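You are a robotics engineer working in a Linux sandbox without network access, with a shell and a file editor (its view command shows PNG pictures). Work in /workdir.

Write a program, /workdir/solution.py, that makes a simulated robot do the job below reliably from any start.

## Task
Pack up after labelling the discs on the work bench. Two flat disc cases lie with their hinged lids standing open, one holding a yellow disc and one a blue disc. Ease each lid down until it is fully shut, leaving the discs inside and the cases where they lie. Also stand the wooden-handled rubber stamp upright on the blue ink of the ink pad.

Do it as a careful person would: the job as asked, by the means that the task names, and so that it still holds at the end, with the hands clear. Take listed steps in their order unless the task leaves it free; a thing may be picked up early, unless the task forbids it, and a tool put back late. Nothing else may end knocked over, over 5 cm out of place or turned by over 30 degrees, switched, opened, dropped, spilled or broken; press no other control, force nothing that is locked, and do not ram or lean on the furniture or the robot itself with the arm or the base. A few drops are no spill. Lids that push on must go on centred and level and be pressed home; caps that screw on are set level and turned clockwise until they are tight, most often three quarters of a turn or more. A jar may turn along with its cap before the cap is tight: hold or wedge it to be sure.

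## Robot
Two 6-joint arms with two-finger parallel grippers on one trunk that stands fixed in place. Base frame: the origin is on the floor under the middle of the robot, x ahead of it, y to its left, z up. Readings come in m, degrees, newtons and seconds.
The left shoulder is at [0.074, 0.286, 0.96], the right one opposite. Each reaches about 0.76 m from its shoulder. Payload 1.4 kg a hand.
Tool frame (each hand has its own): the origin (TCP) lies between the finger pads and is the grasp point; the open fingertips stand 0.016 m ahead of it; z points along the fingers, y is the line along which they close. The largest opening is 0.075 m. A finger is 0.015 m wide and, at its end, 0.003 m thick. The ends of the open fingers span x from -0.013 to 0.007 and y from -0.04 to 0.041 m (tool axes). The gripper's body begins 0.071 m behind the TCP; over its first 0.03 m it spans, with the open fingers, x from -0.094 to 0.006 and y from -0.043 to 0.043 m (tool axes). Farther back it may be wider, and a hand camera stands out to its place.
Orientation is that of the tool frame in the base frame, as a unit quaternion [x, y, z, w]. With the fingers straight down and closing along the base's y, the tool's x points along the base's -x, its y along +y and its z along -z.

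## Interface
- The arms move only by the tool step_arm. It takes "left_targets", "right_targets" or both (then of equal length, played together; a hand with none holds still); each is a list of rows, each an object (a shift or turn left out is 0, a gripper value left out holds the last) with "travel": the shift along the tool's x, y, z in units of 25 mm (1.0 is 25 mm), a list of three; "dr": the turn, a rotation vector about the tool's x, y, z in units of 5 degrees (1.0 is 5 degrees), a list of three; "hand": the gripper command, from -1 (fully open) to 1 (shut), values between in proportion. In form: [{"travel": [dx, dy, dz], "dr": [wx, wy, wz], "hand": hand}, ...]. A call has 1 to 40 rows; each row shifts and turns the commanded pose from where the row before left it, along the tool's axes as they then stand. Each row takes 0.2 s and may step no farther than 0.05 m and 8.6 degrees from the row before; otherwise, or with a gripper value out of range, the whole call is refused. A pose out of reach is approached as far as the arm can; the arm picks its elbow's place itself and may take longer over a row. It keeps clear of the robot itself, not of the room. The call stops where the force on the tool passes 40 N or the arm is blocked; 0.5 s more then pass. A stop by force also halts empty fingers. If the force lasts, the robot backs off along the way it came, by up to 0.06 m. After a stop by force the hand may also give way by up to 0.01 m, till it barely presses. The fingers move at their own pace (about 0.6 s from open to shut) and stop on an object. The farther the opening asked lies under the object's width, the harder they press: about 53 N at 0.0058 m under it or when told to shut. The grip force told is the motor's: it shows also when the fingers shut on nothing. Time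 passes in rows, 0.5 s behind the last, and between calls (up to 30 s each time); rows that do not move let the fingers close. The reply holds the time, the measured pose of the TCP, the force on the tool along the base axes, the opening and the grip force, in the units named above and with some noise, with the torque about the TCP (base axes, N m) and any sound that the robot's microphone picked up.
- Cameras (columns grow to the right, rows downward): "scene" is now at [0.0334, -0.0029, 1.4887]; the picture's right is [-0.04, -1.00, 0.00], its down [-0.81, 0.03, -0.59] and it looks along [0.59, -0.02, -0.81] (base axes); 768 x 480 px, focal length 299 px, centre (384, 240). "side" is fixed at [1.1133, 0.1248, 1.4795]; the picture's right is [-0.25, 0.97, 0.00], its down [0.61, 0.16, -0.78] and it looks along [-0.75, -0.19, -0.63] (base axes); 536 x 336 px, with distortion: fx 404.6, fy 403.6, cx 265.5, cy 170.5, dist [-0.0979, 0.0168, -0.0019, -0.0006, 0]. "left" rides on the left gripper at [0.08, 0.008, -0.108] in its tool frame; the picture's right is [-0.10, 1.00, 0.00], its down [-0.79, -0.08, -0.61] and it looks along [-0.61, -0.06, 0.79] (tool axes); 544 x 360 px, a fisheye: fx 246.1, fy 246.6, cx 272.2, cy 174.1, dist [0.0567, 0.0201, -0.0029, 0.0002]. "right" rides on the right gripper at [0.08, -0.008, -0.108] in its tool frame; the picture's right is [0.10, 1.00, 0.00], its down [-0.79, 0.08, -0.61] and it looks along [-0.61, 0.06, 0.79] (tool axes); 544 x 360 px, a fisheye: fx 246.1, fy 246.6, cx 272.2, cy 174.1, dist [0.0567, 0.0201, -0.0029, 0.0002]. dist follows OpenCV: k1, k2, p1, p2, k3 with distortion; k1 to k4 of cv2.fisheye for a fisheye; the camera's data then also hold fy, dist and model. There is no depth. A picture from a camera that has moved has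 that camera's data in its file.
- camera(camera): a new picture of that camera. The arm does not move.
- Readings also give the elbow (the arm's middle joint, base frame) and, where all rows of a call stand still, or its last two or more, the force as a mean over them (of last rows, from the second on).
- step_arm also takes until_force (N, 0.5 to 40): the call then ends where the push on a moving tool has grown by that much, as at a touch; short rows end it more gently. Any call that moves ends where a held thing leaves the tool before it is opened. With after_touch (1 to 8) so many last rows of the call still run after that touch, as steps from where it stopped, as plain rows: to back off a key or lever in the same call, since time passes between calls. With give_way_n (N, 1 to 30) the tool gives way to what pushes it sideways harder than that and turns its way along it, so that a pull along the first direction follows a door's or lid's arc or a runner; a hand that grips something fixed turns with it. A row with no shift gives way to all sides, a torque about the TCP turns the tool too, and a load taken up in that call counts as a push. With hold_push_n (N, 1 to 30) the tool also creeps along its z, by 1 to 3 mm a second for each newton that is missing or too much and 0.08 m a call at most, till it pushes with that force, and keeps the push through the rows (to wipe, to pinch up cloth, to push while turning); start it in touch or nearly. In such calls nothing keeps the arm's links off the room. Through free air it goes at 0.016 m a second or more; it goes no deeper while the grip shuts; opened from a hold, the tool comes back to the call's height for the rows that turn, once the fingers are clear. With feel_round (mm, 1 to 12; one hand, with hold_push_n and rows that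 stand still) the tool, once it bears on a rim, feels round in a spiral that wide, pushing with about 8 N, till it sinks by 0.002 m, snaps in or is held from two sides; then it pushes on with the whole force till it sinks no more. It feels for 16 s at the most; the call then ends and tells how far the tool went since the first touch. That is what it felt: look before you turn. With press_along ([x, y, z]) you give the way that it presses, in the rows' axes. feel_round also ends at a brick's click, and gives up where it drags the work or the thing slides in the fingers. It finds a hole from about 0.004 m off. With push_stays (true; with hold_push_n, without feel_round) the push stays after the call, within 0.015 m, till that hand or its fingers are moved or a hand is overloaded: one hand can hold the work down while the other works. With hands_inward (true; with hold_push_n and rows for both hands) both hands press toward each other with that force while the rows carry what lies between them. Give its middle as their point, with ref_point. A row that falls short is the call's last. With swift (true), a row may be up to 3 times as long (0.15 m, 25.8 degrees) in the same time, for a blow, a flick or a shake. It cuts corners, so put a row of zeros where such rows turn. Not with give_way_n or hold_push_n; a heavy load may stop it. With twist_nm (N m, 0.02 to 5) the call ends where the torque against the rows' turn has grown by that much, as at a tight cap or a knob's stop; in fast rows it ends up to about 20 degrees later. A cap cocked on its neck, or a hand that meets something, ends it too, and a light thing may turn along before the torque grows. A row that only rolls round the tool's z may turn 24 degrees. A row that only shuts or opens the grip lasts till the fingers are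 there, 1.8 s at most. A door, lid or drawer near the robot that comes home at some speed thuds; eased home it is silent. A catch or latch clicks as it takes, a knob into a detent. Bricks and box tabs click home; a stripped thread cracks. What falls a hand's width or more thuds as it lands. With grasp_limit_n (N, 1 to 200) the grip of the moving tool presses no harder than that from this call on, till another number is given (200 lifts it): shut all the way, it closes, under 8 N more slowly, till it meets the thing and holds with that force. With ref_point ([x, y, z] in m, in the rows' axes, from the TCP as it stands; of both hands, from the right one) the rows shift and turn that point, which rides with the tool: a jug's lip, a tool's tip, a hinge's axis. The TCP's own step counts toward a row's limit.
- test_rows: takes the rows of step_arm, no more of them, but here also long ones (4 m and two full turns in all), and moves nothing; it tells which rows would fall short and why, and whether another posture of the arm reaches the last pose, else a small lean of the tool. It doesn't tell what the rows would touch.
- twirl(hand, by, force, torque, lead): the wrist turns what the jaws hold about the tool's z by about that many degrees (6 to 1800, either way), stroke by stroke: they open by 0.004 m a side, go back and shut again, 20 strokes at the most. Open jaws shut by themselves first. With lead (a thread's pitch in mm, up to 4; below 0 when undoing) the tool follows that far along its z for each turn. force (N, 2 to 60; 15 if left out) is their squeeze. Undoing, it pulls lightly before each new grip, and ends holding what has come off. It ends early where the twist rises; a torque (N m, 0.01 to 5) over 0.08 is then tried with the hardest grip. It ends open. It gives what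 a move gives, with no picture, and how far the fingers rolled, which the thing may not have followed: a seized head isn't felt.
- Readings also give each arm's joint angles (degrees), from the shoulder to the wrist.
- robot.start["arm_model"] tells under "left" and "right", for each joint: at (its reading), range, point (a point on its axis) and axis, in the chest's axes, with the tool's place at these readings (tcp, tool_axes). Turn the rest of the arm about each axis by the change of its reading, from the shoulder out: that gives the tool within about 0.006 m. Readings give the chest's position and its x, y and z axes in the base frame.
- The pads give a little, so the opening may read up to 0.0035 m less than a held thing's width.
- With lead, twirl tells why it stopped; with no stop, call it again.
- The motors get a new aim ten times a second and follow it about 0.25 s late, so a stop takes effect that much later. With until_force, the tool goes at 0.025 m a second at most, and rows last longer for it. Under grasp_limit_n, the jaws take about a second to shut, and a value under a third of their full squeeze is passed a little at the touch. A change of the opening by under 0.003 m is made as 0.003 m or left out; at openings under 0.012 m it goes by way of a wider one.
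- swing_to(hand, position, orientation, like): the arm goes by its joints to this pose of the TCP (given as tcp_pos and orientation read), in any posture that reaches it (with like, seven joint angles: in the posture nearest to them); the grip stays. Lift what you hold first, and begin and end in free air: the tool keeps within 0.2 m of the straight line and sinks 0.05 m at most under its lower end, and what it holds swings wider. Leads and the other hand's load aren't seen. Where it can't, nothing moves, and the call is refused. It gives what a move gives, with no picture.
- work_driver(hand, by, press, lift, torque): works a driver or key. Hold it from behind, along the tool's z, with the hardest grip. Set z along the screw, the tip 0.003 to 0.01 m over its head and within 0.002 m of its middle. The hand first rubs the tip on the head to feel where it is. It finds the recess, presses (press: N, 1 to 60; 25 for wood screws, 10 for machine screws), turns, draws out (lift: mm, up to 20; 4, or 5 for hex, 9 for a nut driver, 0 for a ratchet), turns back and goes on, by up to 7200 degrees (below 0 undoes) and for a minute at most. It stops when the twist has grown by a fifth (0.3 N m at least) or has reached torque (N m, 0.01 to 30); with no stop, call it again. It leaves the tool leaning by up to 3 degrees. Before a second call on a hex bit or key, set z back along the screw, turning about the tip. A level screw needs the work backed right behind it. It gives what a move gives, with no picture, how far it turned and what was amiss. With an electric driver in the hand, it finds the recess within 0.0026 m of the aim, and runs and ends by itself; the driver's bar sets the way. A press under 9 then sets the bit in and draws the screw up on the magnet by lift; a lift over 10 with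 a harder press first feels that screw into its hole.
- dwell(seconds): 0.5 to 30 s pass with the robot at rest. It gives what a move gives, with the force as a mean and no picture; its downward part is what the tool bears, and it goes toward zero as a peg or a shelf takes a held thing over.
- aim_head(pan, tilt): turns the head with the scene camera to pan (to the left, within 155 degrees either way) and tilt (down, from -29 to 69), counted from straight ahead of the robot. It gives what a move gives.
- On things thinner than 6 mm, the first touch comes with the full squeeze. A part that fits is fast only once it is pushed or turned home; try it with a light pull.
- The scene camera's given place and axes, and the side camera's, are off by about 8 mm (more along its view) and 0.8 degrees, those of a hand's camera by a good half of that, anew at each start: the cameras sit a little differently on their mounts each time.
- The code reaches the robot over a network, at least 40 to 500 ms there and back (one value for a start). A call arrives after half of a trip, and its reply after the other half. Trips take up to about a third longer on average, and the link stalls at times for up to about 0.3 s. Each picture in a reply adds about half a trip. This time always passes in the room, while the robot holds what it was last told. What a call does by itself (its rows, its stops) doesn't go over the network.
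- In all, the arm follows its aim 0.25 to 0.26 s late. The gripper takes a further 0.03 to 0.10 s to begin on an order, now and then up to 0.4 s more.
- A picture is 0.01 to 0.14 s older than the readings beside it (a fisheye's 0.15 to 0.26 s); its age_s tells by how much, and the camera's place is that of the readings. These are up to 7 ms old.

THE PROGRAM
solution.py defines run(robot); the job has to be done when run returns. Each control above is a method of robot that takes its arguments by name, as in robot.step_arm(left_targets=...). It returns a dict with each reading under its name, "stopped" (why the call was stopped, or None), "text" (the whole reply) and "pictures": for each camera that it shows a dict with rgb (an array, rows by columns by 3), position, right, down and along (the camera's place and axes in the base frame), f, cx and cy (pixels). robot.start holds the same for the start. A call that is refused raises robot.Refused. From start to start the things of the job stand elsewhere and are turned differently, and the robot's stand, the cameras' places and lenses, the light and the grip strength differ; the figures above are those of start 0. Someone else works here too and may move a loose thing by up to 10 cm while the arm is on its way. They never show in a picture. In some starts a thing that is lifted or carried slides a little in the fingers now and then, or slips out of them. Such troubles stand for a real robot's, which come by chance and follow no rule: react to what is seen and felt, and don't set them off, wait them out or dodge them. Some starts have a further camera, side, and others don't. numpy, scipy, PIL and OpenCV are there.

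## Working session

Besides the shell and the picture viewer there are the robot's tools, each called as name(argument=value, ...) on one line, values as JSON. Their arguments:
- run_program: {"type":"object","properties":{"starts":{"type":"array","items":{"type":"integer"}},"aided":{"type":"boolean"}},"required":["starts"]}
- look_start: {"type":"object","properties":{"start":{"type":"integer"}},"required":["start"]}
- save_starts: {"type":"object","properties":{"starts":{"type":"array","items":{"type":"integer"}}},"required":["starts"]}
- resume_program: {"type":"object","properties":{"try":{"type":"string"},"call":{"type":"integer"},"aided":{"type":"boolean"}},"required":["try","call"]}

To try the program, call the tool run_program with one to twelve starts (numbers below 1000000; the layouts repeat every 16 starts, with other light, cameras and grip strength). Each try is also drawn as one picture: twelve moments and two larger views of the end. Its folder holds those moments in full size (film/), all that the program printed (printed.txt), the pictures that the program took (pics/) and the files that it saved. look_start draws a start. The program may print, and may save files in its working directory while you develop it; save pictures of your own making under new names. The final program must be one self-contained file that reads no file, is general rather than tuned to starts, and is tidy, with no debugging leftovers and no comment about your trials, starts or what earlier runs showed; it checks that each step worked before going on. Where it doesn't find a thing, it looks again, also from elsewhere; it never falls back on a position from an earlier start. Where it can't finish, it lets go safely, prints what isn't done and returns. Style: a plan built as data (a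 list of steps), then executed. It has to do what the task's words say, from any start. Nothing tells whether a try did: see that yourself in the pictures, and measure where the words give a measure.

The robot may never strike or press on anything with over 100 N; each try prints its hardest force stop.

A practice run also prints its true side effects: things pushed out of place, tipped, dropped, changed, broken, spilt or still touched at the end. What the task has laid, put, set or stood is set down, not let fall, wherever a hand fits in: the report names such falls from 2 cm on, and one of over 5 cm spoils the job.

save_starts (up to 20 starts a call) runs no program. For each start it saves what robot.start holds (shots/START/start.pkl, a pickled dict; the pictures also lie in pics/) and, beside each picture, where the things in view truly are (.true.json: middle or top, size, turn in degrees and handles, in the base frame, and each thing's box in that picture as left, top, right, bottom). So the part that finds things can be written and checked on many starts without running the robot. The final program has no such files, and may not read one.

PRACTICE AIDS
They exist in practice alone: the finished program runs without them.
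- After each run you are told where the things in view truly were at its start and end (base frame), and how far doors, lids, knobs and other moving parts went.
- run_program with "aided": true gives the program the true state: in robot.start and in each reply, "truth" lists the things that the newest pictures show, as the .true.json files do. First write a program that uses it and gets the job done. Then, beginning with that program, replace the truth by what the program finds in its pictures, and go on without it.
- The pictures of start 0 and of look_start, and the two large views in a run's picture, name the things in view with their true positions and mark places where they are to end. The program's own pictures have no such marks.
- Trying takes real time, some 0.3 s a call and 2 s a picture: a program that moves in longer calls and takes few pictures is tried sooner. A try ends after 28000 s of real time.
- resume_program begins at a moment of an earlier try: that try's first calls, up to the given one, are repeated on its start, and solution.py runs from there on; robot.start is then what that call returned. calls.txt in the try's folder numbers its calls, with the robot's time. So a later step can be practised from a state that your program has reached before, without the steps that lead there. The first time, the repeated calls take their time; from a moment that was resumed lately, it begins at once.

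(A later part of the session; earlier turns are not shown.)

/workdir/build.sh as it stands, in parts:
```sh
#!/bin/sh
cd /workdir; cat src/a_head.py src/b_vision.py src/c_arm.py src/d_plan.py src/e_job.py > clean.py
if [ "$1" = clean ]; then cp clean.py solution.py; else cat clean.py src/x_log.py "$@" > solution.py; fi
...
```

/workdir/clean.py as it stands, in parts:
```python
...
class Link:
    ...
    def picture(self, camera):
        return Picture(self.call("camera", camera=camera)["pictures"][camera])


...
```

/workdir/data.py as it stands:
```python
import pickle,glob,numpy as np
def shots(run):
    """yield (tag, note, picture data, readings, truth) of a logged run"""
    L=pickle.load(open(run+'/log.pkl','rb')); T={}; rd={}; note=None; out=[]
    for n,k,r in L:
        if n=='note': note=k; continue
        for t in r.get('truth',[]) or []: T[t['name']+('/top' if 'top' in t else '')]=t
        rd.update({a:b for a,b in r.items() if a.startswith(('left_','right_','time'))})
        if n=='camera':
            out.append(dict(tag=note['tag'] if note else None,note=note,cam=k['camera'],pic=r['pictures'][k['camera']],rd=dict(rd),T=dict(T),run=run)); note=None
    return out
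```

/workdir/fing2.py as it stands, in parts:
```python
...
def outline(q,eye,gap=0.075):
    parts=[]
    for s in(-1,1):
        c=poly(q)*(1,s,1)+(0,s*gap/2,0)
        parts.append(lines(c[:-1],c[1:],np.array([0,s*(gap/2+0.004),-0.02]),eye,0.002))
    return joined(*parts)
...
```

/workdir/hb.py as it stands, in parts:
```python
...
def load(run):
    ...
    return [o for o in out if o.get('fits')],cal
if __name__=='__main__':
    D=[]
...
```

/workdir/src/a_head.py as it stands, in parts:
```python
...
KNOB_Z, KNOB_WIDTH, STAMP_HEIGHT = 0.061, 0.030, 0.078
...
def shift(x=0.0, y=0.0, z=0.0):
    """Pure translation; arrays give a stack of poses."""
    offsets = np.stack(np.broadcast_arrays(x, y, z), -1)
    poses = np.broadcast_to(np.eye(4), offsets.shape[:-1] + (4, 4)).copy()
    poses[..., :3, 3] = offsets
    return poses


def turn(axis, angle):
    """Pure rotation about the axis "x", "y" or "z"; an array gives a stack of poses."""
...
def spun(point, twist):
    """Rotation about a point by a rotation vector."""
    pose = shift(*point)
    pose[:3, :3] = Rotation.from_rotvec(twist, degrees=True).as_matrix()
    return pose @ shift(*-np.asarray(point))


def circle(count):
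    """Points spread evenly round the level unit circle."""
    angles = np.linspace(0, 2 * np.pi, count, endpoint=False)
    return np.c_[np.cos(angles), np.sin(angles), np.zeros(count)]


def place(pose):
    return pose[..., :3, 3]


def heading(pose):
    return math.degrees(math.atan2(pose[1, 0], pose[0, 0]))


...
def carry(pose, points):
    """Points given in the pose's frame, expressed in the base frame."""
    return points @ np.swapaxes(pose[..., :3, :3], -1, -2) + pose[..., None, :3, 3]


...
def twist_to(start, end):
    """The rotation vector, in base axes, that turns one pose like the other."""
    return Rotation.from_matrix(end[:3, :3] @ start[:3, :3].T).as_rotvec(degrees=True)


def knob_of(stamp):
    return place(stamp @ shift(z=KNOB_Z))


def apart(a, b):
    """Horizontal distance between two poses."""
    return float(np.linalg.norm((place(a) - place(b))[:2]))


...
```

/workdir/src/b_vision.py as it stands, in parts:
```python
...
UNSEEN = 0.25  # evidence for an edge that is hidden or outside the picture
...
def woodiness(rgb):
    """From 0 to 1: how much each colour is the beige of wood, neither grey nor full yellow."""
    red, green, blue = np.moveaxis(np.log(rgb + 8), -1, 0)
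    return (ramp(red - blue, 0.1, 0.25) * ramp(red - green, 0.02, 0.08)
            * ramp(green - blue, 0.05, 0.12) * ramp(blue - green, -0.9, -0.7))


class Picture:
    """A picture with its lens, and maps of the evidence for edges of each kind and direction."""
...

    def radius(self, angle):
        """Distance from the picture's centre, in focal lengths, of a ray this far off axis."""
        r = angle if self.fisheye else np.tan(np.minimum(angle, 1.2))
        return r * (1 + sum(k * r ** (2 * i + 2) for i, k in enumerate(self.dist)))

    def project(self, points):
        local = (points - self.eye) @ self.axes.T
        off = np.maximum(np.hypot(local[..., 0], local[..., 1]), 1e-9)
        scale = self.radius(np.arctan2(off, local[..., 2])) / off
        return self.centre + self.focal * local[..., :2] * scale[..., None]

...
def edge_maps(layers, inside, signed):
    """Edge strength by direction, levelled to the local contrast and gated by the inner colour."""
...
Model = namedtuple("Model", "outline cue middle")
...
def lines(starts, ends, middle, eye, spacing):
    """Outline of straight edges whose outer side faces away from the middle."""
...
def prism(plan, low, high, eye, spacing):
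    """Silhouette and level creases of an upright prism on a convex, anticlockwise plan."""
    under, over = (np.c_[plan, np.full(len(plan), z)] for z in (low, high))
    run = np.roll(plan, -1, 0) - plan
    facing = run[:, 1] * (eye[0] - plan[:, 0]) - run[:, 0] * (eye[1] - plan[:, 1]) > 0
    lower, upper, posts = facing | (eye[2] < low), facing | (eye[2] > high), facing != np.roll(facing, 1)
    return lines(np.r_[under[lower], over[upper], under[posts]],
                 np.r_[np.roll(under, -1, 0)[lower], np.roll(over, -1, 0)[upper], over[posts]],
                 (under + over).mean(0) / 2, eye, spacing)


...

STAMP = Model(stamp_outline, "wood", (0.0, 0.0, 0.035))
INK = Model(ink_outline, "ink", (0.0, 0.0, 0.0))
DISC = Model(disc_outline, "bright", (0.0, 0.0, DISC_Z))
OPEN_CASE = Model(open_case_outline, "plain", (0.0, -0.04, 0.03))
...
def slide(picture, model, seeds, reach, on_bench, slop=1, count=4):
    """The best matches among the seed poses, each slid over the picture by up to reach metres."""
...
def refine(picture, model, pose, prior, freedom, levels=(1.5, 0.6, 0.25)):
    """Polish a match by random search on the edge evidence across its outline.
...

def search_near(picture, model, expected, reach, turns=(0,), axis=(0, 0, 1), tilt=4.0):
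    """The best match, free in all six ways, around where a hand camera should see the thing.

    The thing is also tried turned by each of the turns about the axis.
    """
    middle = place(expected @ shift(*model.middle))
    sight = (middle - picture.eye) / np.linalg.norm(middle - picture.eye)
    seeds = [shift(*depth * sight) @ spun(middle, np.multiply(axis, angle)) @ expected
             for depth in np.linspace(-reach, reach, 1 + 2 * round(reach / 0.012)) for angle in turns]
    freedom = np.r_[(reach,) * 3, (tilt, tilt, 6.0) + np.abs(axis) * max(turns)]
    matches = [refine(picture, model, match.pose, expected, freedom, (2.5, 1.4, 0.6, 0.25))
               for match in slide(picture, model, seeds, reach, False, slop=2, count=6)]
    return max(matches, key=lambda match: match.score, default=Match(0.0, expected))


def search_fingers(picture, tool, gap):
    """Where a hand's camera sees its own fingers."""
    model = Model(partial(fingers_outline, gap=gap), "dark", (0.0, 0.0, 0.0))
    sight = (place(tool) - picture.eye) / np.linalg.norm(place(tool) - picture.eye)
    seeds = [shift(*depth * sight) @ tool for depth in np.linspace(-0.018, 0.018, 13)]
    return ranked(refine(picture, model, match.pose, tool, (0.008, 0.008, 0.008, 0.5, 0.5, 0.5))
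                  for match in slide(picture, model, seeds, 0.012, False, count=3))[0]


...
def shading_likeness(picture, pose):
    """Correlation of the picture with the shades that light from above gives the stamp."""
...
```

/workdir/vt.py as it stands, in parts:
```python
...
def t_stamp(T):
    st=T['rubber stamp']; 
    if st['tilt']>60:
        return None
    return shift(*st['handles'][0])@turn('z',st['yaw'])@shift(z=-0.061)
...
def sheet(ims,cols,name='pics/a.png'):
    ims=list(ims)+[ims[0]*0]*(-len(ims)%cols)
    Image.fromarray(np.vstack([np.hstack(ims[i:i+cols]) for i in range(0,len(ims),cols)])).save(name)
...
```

```bash
cd /workdir && cat > hb2.py <<'E'
from vt import *
from multiprocessing import Pool
D=pickle.load(open('hb.pkl','rb'))
def lean(p): return math.degrees(math.acos(np.clip(p[2,2],-1,1)))
def mk(pic,mix):
    smooth=cv2.GaussianBlur(pic.rgb,(0,0),0.8)
    if mix=='sqrt': pic.maps['m']=edge_maps(3*np.sqrt(smooth+10),None,False); return
    pic.maps['m']=edge_maps(20*np.log(smooth+20),None if mix==1 else mix+(1-mix)*woodiness(smooth),False)
M=Model(stamp_outline,'m',(0,0,0.035))
def truepose(T):
    st=T.get('rubber stamp')
    if not st: return None
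    z=np.array(st['handles'][0])-st['centre']; return st['tilt']
# priors
last=None
for d in D:
    f=d['fits'][0]
    if d['gap']>0.05:
        d['held']=False; p=shift(*d['cal'])@f['pose']; up=turn('z',heading(p)); d['prior']=shift(*knob_of(p)-knob_of(up))@up; last=np.linalg.inv(d['P'])@d['prior']
    else:
        d['held']=True; q=shift(y=-knob_of(last)[1])@last; d['prior']=d['P']@q
def f(a):
    j,mix=a; d=D[j]; pic=Picture(d['pd']); mk(pic,mix)
    if d['held']: m=search_near(pic,M,d['prior'],0.012,(-24,-12,0,12,24),d['P'][:3,1],tilt=8.0)
    else: m=search_near(pic,M,d['prior'],0.015,tilt=8.0)
    return m
if __name__=='__main__':
    res={}
    for mix in (0,0.5,1,'sqrt'):
        with Pool(2) as p: res[mix]=p.map(f,[(j,mix) for j in range(len(D))])
    pickle.dump(res,open('hb2.pkl','wb')) if 0 else None
    for j,d in enumerate(D):
        if d['run'] not in('013_start2','014_start29','013_start4','014_start26') : continue
        if j%2 and d['run']=='014_start29': continue
        print(d['run'][-2:],d['i'],'H' if d['held'] else ' ',truepose(d['T']),' | '.join('%.2f %s %3.0f'%(res[k][j].score,np.rint(1000*knob_of(np.linalg.inv(d['P'])@res[k][j].pose)).astype(int),twist_to(d['prior'],res[k][j].pose)@d['P'][:3,1]) for k in res))
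    for k in res:
        for held in(0,1):
            t=np.array([twist_to(d['prior'],m.pose)@d['P'][:3,1] for d,m in zip(D,res[k]) if d['held']==held]); e=np.array([1000*(knob_of(m.pose)-knob_of(d['prior']))@d['P'][:3,:3] for d,m in zip(D,res[k]) if d['held']==held])
            sc=[m.score for d,m in zip(D,res[k]) if d['held']==held]
            print(k,held,len(t),'tilt',np.percentile(t,[0,10,50,90,100]),'knob',e.mean(0),e.std(0),np.abs(e).max(0),'score %.2f %.2f'%(min(sc),np.median(sc)))
E
time python3 hb2.py
```

```text
t2 27   None 0.61 [13  4 93]  -1 | 0.61 [13  4 92]  -0 | 0.61 [13  5 93]  -0 | 0.61 [13  4 93]  -0
t2 30   None 0.65 [10 -7 82]  -1 | 0.65 [10 -7 82]  -1 | 0.65 [10 -7 82]  -1 | 0.64 [10 -7 82]  -1
t2 34   None 0.67 [ 3 -3 25]  -1 | 0.67 [ 3 -3 25]  -1 | 0.67 [ 3 -3 25]  -1 | 0.66 [ 3 -3 25]  -1
t2 39   None 0.60 [ -3  -3 -10]  -2 | 0.60 [ -3  -3 -10]  -3 | 0.60 [ -3  -3 -10]  -3 | 0.57 [ -3  -4 -10]  -3
t2 47 H None 0.47 [ -6   0 -12]  -4 | 0.52 [ -6   0 -12]  -2 | 0.58 [ -6   0 -11]  -2 | 0.56 [ -6   0 -11]  -2
t2 51 H None 0.47 [-10   0  -2]   8 | 0.51 [ -6   0 -11]  -2 | 0.59 [ -6   0 -11]  -2 | 0.57 [ -6   0 -11]  -2
t2 55 H None 0.46 [-10   0  -2]   8 | 0.50 [ -6   0 -11]  -3 | 0.58 [ -6   0 -11]  -3 | 0.57 [ -6   0 -11]  -3
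t2 59 H None 0.44 [-8  0 -5]   2 | 0.51 [ -6   0 -11]  -3 | 0.59 [ -6   0 -11]  -3 | 0.57 [ -6   0 -12]  -3
t2 63 H None 0.47 [-10   0  -3]   8 | 0.52 [ -6   0 -11]  -3 | 0.60 [ -6   0 -11]  -3 | 0.58 [ -6   0 -11]  -3
t2 67 H None 0.46 [-10   0  -3]   7 | 0.52 [ -6   0 -11]  -3 | 0.60 [ -6   0 -11]  -2 | 0.59 [ -6   0 -11]  -3
t2 71 H None 0.46 [-10   0  -3]   8 | 0.51 [ -6   0 -12]  -2 | 0.59 [ -6   0 -11]  -3 | 0.58 [ -6   0 -11]  -2
t2 89   None 0.68 [12 12 78]  -2 | 0.68 [12 12 78]  -2 | 0.68 [12 12 78]  -2 | 0.67 [12 12 79]  -2
t2 95   None 0.69 [17 -5 78]  -3 | 0.69 [17 -5 78]  -3 | 0.70 [17 -5 78]  -3 | 0.68 [17 -5 77]  -3
t2 100   None 0.60 [ 2 -2 23]  -3 | 0.62 [ 2 -2 23]  -3 | 0.64 [ 2 -2 23]  -3 | 0.63 [ 2 -2 23]  -3
t2 105   None 0.56 [-4 -4 -8]  -5 | 0.57 [-4 -4 -8]  -4 | 0.59 [-4 -4 -8]  -4 | 0.57 [-4 -4 -8]  -4
t2 116 H None 0.59 [-7 -1 -2]   7 | 0.62 [-7  0 -2]   8 | 0.64 [-7 -1 -2]   8 | 0.62 [-7  0 -3]   7
t2 121 H None 0.63 [-9  0 -1]   8 | 0.64 [-9  0 -3]   7 | 0.66 [-9  0 -2]   7 | 0.65 [-9  0 -3]   7
t2 126 H None 0.62 [-9  0 -1]   7 | 0.63 [-9  0 -2]   7 | 0.65 [-9  0 -3]   7 | 0.64 [-9  0 -2]   8
t2 131 H None 0.62 [-9  0 -1]   7 | 0.64 [-9  0 -2]   7 | 0.67 [-8  0 -5]   5 | 0.66 [-9  0 -3]   7
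t2 136 H None 0.64 [-9  0 -1]   7 | 0.65 [-8  0 -2]   7 | 0.68 [-8  0 -3]   7 | 0.67 [-8  0 -3]   7
t2 141 H None 0.63 [-9  0 -1]   7 | 0.64 [-9  0 -2]   7 | 0.66 [-9  0 -3]   7 | 0.65 [-9  0 -3]   7
t4 29   None 0.63 [-4  5 95]  -4 | 0.62 [-4  5 95]  -3 | 0.63 [-4  5 95]  -4 | 0.60 [-4  5 96]  -4
t4 33   None 0.64 [ 9 -1 92]  -3 | 0.64 [ 9 -1 91]  -3 | 0.64 [ 9 -1 92]  -3 | 0.61 [ 9 -1 92]  -3
t4 37   None 0.61 [-4  6 35]  -4 | 0.62 [-4  6 35]  -3 | 0.63 [-4  6 34]  -4 | 0.60 [-4  6 35]  -4
t4 41   None 0.59 [-15   2   2]  -5 | 0.62 [-14   2   1]  -6 | 0.64 [-14   2   0]  -6 | 0.61 [-14   2   1]  -5
t4 45   None 0.61 [-11  -1   2]  -6 | 0.63 [-11  -1   1]  -6 | 0.65 [-10  -1   1]  -6 | 0.62 [-10  -1   0]  -6
t4 54 H None 0.57 [-12   0   1]  -6 | 0.60 [-12   0   0]  -7 | 0.63 [-12   0   0]  -7 | 0.61 [-12   0   0]  -7
t4 59 H None 0.44 [-19  -3  26]   7 | 0.45 [-19  -3  27]   8 | 0.62 [-12   0   0]  -6 | 0.60 [-12   0   0]  -7
t4 64 H None 0.47 [-16  -1  14]   1 | 0.47 [-16  -1  14]   2 | 0.61 [-11   0   0]  -7 | 0.58 [-11   0   0]  -7
t4 69 H None 0.47 [-15  -1   9]   6 | 0.45 [-16  -1  17]   4 | 0.62 [-11   0   0]  -6 | 0.59 [-11   0   0]  -6
t4 74 H None 0.45 [-17  -1  16]   6 | 0.44 [-17  -1  16]  11 | 0.60 [-12   0   1]  -7 | 0.56 [-12   0   1]  -7
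26 28   0 0.55 [ 6 -2 89]  -2 | 0.55 [ 6 -2 87]  -2 | 0.55 [ 6 -2 87]  -3 | 0.53 [ 6 -2 87]  -3
26 32   0 0.56 [ 8  0 97]  -2 | 0.56 [ 8  0 97]  -2 | 0.56 [ 8  0 97]  -2 | 0.54 [ 8  0 98]  -1
26 36   0 0.60 [-2 -4 49]  -4 | 0.60 [-2 -4 49]  -4 | 0.60 [-2 -4 48]  -4 | 0.57 [-2 -4 49]  -4
26 40   0 0.63 [-6 -3  2]  -4 | 0.63 [-6 -3  2]  -3 | 0.63 [-6 -3  2]  -4 | 0.61 [-6 -3  2]  -4
26 48 H 0 0.59 [-7 -1  1]  -3 | 0.60 [-7 -1  1]  -3 | 0.61 [-7 -1  1]  -3 | 0.59 [-7 -1  1]  -2
26 53 H 1 0.61 [-6 -2  1]  -4 | 0.62 [-6 -2  0]  -4 | 0.63 [-6 -1  0]  -4 | 0.61 [-6 -1  0]  -4
29 29   0 0.57 [ 11   1 100]  -0 | 0.57 [11  1 99]   0 | 0.57 [11  1 99]  -0 | 0.55 [ 10   1 101]   0
29 36   0 0.58 [ 2  4 36]  -1 | 0.59 [ 2  4 36]  -1 | 0.59 [ 2  4 36]  -1 | 0.57 [ 2  4 36]  -0
29 48 H 3 0.61 [-13   0  15]  21 | 0.62 [-13   0  16]  21 | 0.61 [-8  0  3]  22 | 0.60 [-8  0  3]  21
29 58 H 19 0.64 [-13   0  15]  21 | 0.65 [-13   0  16]  21 | 0.67 [-10   0   3]  17 | 0.65 [-8  0  2]  21
29 68 H 21 0.64 [-13   1  17]  21 | 0.65 [-13   1  16]  21 | 0.67 [-8  0  2]  21 | 0.66 [-8  0  1]  21
29 92   0 0.54 [ 3 15 79]  -5 | 0.60 [ 3 15 80]  -4 | 0.65 [ 3 15 80]  -4 | 0.64 [ 2 15 80]  -4
29 100   0 0.53 [ 5  0 28]  -4 | 0.60 [ 6  0 27]  -5 | 0.66 [ 6  0 27]  -5 | 0.65 [ 6  0 27]  -5
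29 110   0 0.66 [-3  3 -1]  18 | 0.67 [-4  3 -1]  12 | 0.67 [-1  3 -5]  -5 | 0.65 [-1  3 -4]  -5
29 127 H 18 0.63 [-2  0  3]  17 | 0.63 [-2  0  4]  17 | 0.64 [-2  0  3]  18 | 0.63 [ 1 -1 -6]  18
29 137 H 19 0.63 [-4  0  6]  17 | 0.63 [-3  0  6]  17 | 0.64 [-2  1 -4]  12 | 0.63 [-2  1 -4]  13
29 162   0 0.54 [ 4 15 76]  -8 | 0.59 [ 3 15 79]  -5 | 0.63 [ 3 14 73]  -2 | 0.62 [ 2 14 74]   0
29 172   0 0.53 [ 5  1 28]  -4 | 0.59 [ 6  1 27]  -5 | 0.66 [ 6  1 26]  -5 | 0.64 [ 6  1 26]  -5
29 184   0 0.64 [-20   4  -9]  19 | 0.59 [-17   4 -13]  -5 | 0.68 [-17   4 -13]  -5 | 0.66 [-17   4 -13]  -5
29 194   0 0.53 [ 1  0 -8]  -4 | 0.60 [ 2  0 -9]  -4 | 0.68 [  2  -1 -10]  -5 | 0.66 [  2  -1 -10]  -5
29 223   0 0.57 [14  0 90]  -3 | 0.61 [14  0 83]  -2 | 0.65 [14  0 81]  -2 | 0.64 [14  0 82]  -2
29 235   0 0.50 [-12   5  -2]  10 | 0.53 [-9  5 -5]  -5 | 0.61 [-9  5 -5]  -5 | 0.59 [-9  5 -6]  -5
29 245   0 0.49 [-4  3 -1]  -6 | 0.55 [-4  3 -1]  -5 | 0.62 [-3  3 -2]  -5 | 0.60 [-4  3 -2]  -5
29 260 H 15 0.53 [-10  -2   9]  19 | 0.56 [-6  0 -2]  -5 | 0.65 [-5  0 -3]  -5 | 0.63 [-5  0 -3]  -5
29 270 H 20 0.53 [-12  -1  15]  18 | 0.54 [-8  0  1]   6 | 0.65 [-5  0 -4]  -5 | 0.64 [-5  0 -3]  -5
29 280 H 19 0.52 [-11  -1  11]  19 | 0.56 [-6  0 -2]  -5 | 0.64 [-6  0 -3]  -5 | 0.62 [-6  0 -3]  -5
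0 0 103 tilt [-8.  -5.  -2.2  0.3 19.2] knob [ 0.2 -0.  -0.2] [0.8 0.1 1.1] [5.4 0.7 6.6] score 0.44 0.58
0 1 73 tilt [-10.2  -8.8   1.8  18.5  21. ] knob [-2.2 -0.1  4.5] [3.9 0.8 6.3] [ 9.   3.  24.6] score 0.44 0.53
0.5 0 103 tilt [-6.9 -5.2 -2.4  0.  16.1] knob [ 0.2 -0.  -0.5] [1.1 0.2 1.7] [6.1 1.  8.2] score 0.48 0.60
0.5 1 73 tilt [-10.4  -8.5  -2.7  17.5  21. ] knob [-1.4 -0.1  2.3] [3.6 0.7 6.6] [ 9.   2.7 26.3] score 0.44 0.56
1 0 103 tilt [-6.8 -5.3 -2.3 -0.4  2.1] knob [ 0.3 -0.  -1.1] [1.2 0.2 2.4] [ 6.3  0.8 11.6] score 0.52 0.61
1 1 73 tilt [-10.7  -8.7  -3.2  11.   21.5] knob [-0.3  0.  -0.7] [2.4 0.4 2.9] [4.7 1.4 7.3] score 0.53 0.61
sqrt 0 103 tilt [-6.4 -5.  -2.4 -0.2  1.7] knob [ 0.2 -0.  -0.9] [1.2 0.2 2.3] [ 6.4  0.7 11. ] score 0.49 0.60
sqrt 1 73 tilt [-10.6  -8.6  -3.2  12.3  21.5] knob [-0.3  0.  -1. ] [2.5 0.5 2.6] [4.6 1.5 7.3] score 0.50 0.58
real	1m28.912s
user	2m33.180s
sys	0m17.604s
```

```bash
cd /workdir && cat > hb3.py <<'E'
from hb2 import *
KN=Model(stamp_outline,'plain',(0,0,KNOB_Z))
def prism2(plan, low, high, eye, spacing):
    under, over = (np.c_[plan, np.full(len(plan), z)] for z in (low, high))
    run = np.roll(plan, -1, 0) - plan
    facing = run[:, 1] * (eye[0] - plan[:, 0]) - run[:, 0] * (eye[1] - plan[:, 1]) > 0
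    lower, upper, posts = facing | (eye[2] < low-0.1*np.linalg.norm(eye)), facing | (eye[2] > high+0.06*np.linalg.norm(eye)), facing != np.roll(facing, 1)
    return lines(np.r_[under[lower], over[upper], under[posts]],
                 np.r_[np.roll(under, -1, 0)[lower], np.roll(over, -1, 0)[upper], over[posts]],
                 (under + over).mean(0) / 2, eye, spacing)
import vt
P0=vt.prism
def near(picture, model, expected, reach, turns=(0,), axis=(0, 0, 1), tilt=4.0,mode=0):
    middle = place(expected @ shift(*model.middle))
    sight = (middle - picture.eye) / np.linalg.norm(middle - picture.eye)
    seeds = [shift(*depth * sight) @ spun(middle, np.multiply(axis, angle)) @ expected
             for depth in np.linspace(-reach, reach, 1 + 2 * round(reach / 0.012)) for angle in turns]
    freedom = np.r_[(reach,) * 3, (tilt, tilt, 6.0) + np.abs(axis) * max(turns)]
    starts=[m.pose for m in slide(picture, model, seeds, reach, False, slop=2, count=6)]+([expected] if mode else [])
    matches = [refine(picture, model, p, expected, freedom, (2.5, 1.4, 0.6, 0.25)) for p in starts]
    def key(m):
        if not mode: return m.score
        return (m.score-UNSEEN)*model.outline(carry(np.linalg.inv(m.pose), picture.eye[None])[0]).lengths.sum()
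    return max(matches,key=key)
def f(a):
    j,(ded,mode)=a; d=D[j]; pic=Picture(d['pd']); vt.prism=prism2 if ded else P0
    if d['held']: m=near(pic,KN,d['prior'],0.012,(-24,-12,0,12,24),d['P'][:3,1],tilt=8.0,mode=mode)
    else: m=near(pic,KN,d['prior'],0.015,tilt=8.0,mode=mode)
    return m
if __name__=='__main__':
    res={}
    for k in ((0,0),(1,0),(1,1)):
        with Pool(2) as p: res[k]=p.map(f,[(j,k) for j in range(len(D))])
    for j,d in enumerate(D):
        t=[twist_to(d['prior'],res[k][j].pose)@d['P'][:3,1] for k in res]
        if max(t)>3 or np.ptp(t)>3:
            print(d['run'][-2:],d['i'],'H' if d['held'] else ' ',truepose(d['T']),' | '.join('%.2f %s %3.0f'%(res[k][j].score,np.rint(1000*knob_of(np.linalg.inv(d['P'])@res[k][j].pose)).astype(int),twist_to(d['prior'],res[k][j].pose)@d['P'][:3,1]) for k in res))
    for k in res:
        for held in(0,1):
            t=np.array([twist_to(d['prior'],m.pose)@d['P'][:3,1] for d,m in zip(D,res[k]) if d['held']==held]); e=np.array([1000*(knob_of(m.pose)-knob_of(d['prior']))@d['P'][:3,:3] for d,m in zip(D,res[k]) if d['held']==held])
            sc=[m.score for d,m in zip(D,res[k]) if d['held']==held]
            print(k,held,len(t),'tilt',np.percentile(t,[0,10,50,90,100]),'knob',e.mean(0),e.std(0),np.abs(e).max(0),'score %.2f %.2f'%(min(sc),np.median(sc)))
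E
time python3 hb3.py
```

```text
t2 116 H None 0.64 [-7  0 -2]   8 | 0.62 [-8 -1 -2]   6 | 0.62 [-8 -1 -2]   6
t2 121 H None 0.66 [-9  0 -3]   7 | 0.65 [-9  0 -3]   7 | 0.65 [-9  0 -3]   7
t2 126 H None 0.65 [-9  0 -2]   7 | 0.63 [-9  0 -2]   8 | 0.63 [-8  0 -4]   6
t2 131 H None 0.67 [-8  0 -4]   5 | 0.67 [-8  0 -4]   5 | 0.66 [-8  0 -4]   4
t2 136 H None 0.68 [-8  0 -3]   7 | 0.67 [-8  0 -3]   7 | 0.67 [-7  0 -4]   4
t2 141 H None 0.67 [-9  0 -2]   7 | 0.65 [-9  0 -3]   7 | 0.65 [-9  0 -2]   6
29 48 H 3 0.60 [-8  0  3]  21 | 0.58 [-9  0  4]  18 | 0.57 [-9  0  1]   2
29 58 H 19 0.67 [-10   0   3]  17 | 0.67 [-10   0   3]  17 | 0.67 [-7  0 -1]  -1
29 68 H 21 0.67 [-8  0  1]  21 | 0.67 [-9  0  2]  18 | 0.67 [-7  0 -1]  -1
29 122 H 11 0.63 [-3  0  4]  18 | 0.60 [-2  0 -4]  13 | 0.60 [-2  0 -4]  13
29 127 H 18 0.63 [-1 -1 -5]  14 | 0.63 [ 0 -1 -5]  13 | 0.63 [ 0 -1 -5]  13
29 132 H 18 0.65 [-3  0  5]  17 | 0.63 [ 1  0 -7]  -5 | 0.64 [ 1  0 -7]  -5
29 137 H 19 0.64 [-2  1 -4]  13 | 0.64 [-2  1 -4]  12 | 0.63 [ 1  0 -7]  -5
29 142 H 18 0.64 [-4  0  5]  17 | 0.63 [-3  1 -3]  11 | 0.64 [ 1  0 -7]  -5
(0, 0) 0 103 tilt [-6.  -5.2 -2.2 -0.4  0.9] knob [ 0.3 -0.  -1. ] [1.2 0.2 2.4] [ 6.5  0.8 11.8] score 0.52 0.61
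(0, 0) 1 73 tilt [-10.6  -8.8  -3.5  11.7  21.5] knob [-0.3  0.  -0.8] [2.4 0.4 2.8] [4.8 1.5 7. ] score 0.53 0.61
(1, 0) 0 103 tilt [-6.  -5.2 -2.2 -0.4  0.9] knob [ 0.3 -0.  -1. ] [1.2 0.2 2.4] [ 6.5  0.8 11.8] score 0.52 0.61
(1, 0) 1 73 tilt [-10.6  -8.7  -3.7   7.5  18.2] knob [-0.3  0.  -1.2] [2.6 0.4 2.5] [4.8 1.5 7.1] score 0.52 0.60
(1, 1) 0 103 tilt [-6.4 -5.1 -2.4 -0.4  1.8] knob [ 0.3 -0.  -1.1] [1.2 0.2 2.4] [ 6.5  0.6 11.8] score 0.52 0.61
(1, 1) 1 73 tilt [-10.7  -8.7  -4.3   3.8  13.3] knob [-0.1 -0.  -1.5] [2.6 0.4 2.5] [5.  1.5 7.2] score 0.52 0.60
real	1m8.192s
user	1m52.995s
sys	0m13.550s
```

```bash
cd /workdir && cp -r src src_v1 && python3 - <<'E'
p='src/b_vision.py'; s=open(p).read()
s=s.replace('''    lower, upper, posts = facing | (eye[2] < low), facing | (eye[2] > high), facing != np.roll(facing, 1)
''','''    grazing = 0.06 * np.linalg.norm(eye)
    lower, upper = facing | (eye[2] < low - grazing), facing | (eye[2] > high + grazing)
    posts = facing != np.roll(facing, 1)
''')
s=s.replace('''STAMP = Model(stamp_outline, "wood", (0.0, 0.0, 0.035))
''','''STAMP = Model(stamp_outline, "wood", (0.0, 0.0, 0.035))
CLOSE_STAMP = Model(stamp_outline, "plain", (0.0, 0.0, KNOB_Z))  # shade and glare falsify its colour
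''')
s=s.replace('''    def radius(self, angle):''','''    def shift_camera(self, change):
        self.eye, self.axes = carry(change, self.eye[None])[0], self.axes @ change[:3, :3].T

    def radius(self, angle):''')
a=s.index('def search_near'); b=s.index('def search_fingers')
s=s[:a]+'''def search_near(picture, model, expected, reach, turns=(0,), axis=(0, 0, 1), tilt=4.0):
    """The best match, free in all six ways, around where a hand camera should see the thing.

    The thing is also tried turned by each of the turns about the axis. The best match is the one
    that explains most edges with least turning.
    """
    def merit(match):
        length = model.outline(carry(np.linalg.inv(match.pose), picture.eye[None])[0]).lengths.sum()
        return length * (match.score - UNSEEN - 0.002 * np.linalg.norm(twist_to(expected, match.pose)))

    middle = place(expected @ shift(*model.middle))
    sight = (middle - picture.eye) / np.linalg.norm(middle - picture.eye)
    seeds = [shift(*depth * sight) @ spun(middle, np.multiply(axis, angle)) @ expected
             for depth in np.linspace(-reach, reach, 1 + 2 * round(reach / 0.012)) for angle in turns]
    poses = [expected] + [match.pose for match in slide(picture, model, seeds, reach, False, slop=2, count=6)]
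    freedom = np.r_[(reach,) * 3, (tilt, tilt, 6.0) + np.abs(axis) * max(turns)]
    return max((refine(picture, model, pose, expected, freedom, (2.5, 1.4, 0.6, 0.25)) for pose in poses), key=merit)


'''+s[b:]
open(p,'w').write(s)
E
cat > hb4.py <<'E'
from hb2 import *
rng=np.random.default_rng(1)
def f(j):
    d=D[j]; pic=Picture(d['pd']); r=np.random.default_rng(j)
    if d['held']:
        m=search_near(pic,CLOSE_STAMP,d['prior'],0.012,(-24,-12,0,12,24),d['P'][:3,1],tilt=8.0)
        # slid prior
        p2=spun(knob_of(m.pose),d['P'][:3,1]*r.choice([-20,20]))@m.pose
        m2=search_near(pic,CLOSE_STAMP,shift(z=0.005)@p2,0.012,(-24,-12,0,12,24),d['P'][:3,1],tilt=8.0)
        return 'H',m.score,twist_to(d['prior'],m.pose)@d['P'][:3,1],twist_to(m.pose,m2.pose)@d['P'][:3,1],1000*apart(m.pose,m2.pose)
    if knob_of(np.linalg.inv(d['P'])@d['prior'])[2]<0.06: return None
    out=[]
    for model in (CLOSE_STAMP,STAMP):
        e=shift(*r.normal(0,0.012,3))@d['prior']@turn('z',r.uniform(-20,20))
        m=search_near(pic,model,e,0.035,(-24,-16,-8,0,8,16,24),tilt=8.0); out+=[m.score,1000*np.linalg.norm(knob_of(m.pose)-knob_of(d['prior']))]
        a=r.uniform(0,6.3); e=shift(0.09*np.cos(a),0.09*np.sin(a))@d['prior']
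        m=search_near(pic,model,e,0.035,(-24,-16,-8,0,8,16,24),tilt=8.0); out+=[m.score,1000*np.linalg.norm(knob_of(m.pose)-knob_of(d['prior'])),shading_likeness(pic,m.pose)[1]]
    return 'R',*out
if __name__=='__main__':
    with Pool(2) as p: R=p.map(f,range(len(D)))
    A=np.array([r[1:] for r in R if r and r[0]=='H']); print('held',np.round(np.percentile(A,[0,10,50,90,100],axis=0),2).T.tolist())
    A=np.array([r[1:] for r in R if r and r[0]=='R']); np.set_printoptions(precision=2); print(A[np.argsort(-A[:,2])][:16]); print(A.min(0),A.max(0))
E
time python3 hb4.py
```

```text
held [[0.52, 0.57, 0.6, 0.65, 0.68], [-10.45, -8.76, -3.77, 3.84, 13.34], [-0.73, -0.36, -0.01, 0.53, 18.57], [0.05, 0.13, 0.31, 0.91, 14.86]]
[[  0.7    0.67   0.7    0.34   0.99   0.69   0.85   0.68   0.42   0.99]
 [  0.65   0.59   0.65   0.31   0.78   0.54   0.51   0.23 118.7    0.53]
 [  0.64   0.13   0.63   0.8    0.99   0.64   0.69   0.21  84.62   0.68]
 [  0.62   0.6    0.62   0.25   0.96   0.61   0.48   0.3   59.75   0.86]
 [  0.61   0.64   0.61   0.77   0.98   0.61   0.6    0.23  84.9    1.  ]
 [  0.61   1.27   0.61   0.49   0.99   0.61   0.23   0.21  75.54   0.86]
 [  0.57   0.2    0.57   0.42   1.     0.57   0.2    0.34  94.13   0.97]
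 [  0.53   0.15   0.53   0.9    0.91   0.48   3.99   0.2  113.65   1.  ]
 [  0.6    0.35   0.44 146.12   0.3    0.6    0.42   0.59   0.73   0.98]
 [  0.62   1.16   0.41 115.97   0.16   0.62   0.73   0.25  94.58   1.  ]
 [  0.65  13.44   0.41 146.99   0.5    0.56   0.4    0.17  72.83   0.94]
 [  0.63   4.26   0.41 146.88   0.55   0.54   1.29   0.22 116.89   0.48]
 [  0.64   1.48   0.4   54.04   0.56   0.64   1.49   0.25  44.57   0.99]
 [  0.56   0.91   0.38 137.21   0.61   0.48   1.34   0.47   0.15   0.9 ]
 [  0.65   0.74   0.37 146.07   0.01   0.65   0.59   0.28  87.46   0.79]
 [  0.55   0.14   0.34 104.55   0.8    0.55   0.34   0.19  95.09   0.74]]
[0.52 0.13 0.2  0.25 0.   0.48 0.1  0.17 0.15 0.4 ] [  0.7   13.44   0.7  149.59   1.     0.69  13.21   0.68 134.66   1.  ]
real	1m3.957s
user	1m49.552s
sys	0m6.729s
```

```bash
cd /workdir && python3 - <<'E'
from hb2 import *
ims=[]
for run in ('014_start29','014_start27','014_start26','014_start31','013_start5','014_start24'):
    d=[d for d in D if d['run']==run and d['held']][0]
    pic=Picture(d['pd']); ink=shift(*d['cal'])@d['fits'][1]['pose']
    im=cv2.resize((255*(pic.rgb/255)**0.7).astype(np.uint8)[0:200,100:444],None,fx=2.2,fy=2.2,interpolation=cv2.INTER_CUBIC)
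    for s in(-1,1):
        for z,c in((-0.014,(255,0,0)),(-0.006,(0,255,0)),(0.002,(255,255,0))):
            for p in pic.project(carry(ink,np.array([(x,s*y,z) for x in(-0.055,0.055) for y in(0.036,0.108)]))):
                cv2.circle(im,tuple(np.rint((p-(100,0)+0.5)*2.2).astype(int)),2,c,-1)
    ims.append(im)
sheet(ims,2)
E
```

```text
(no output)
```

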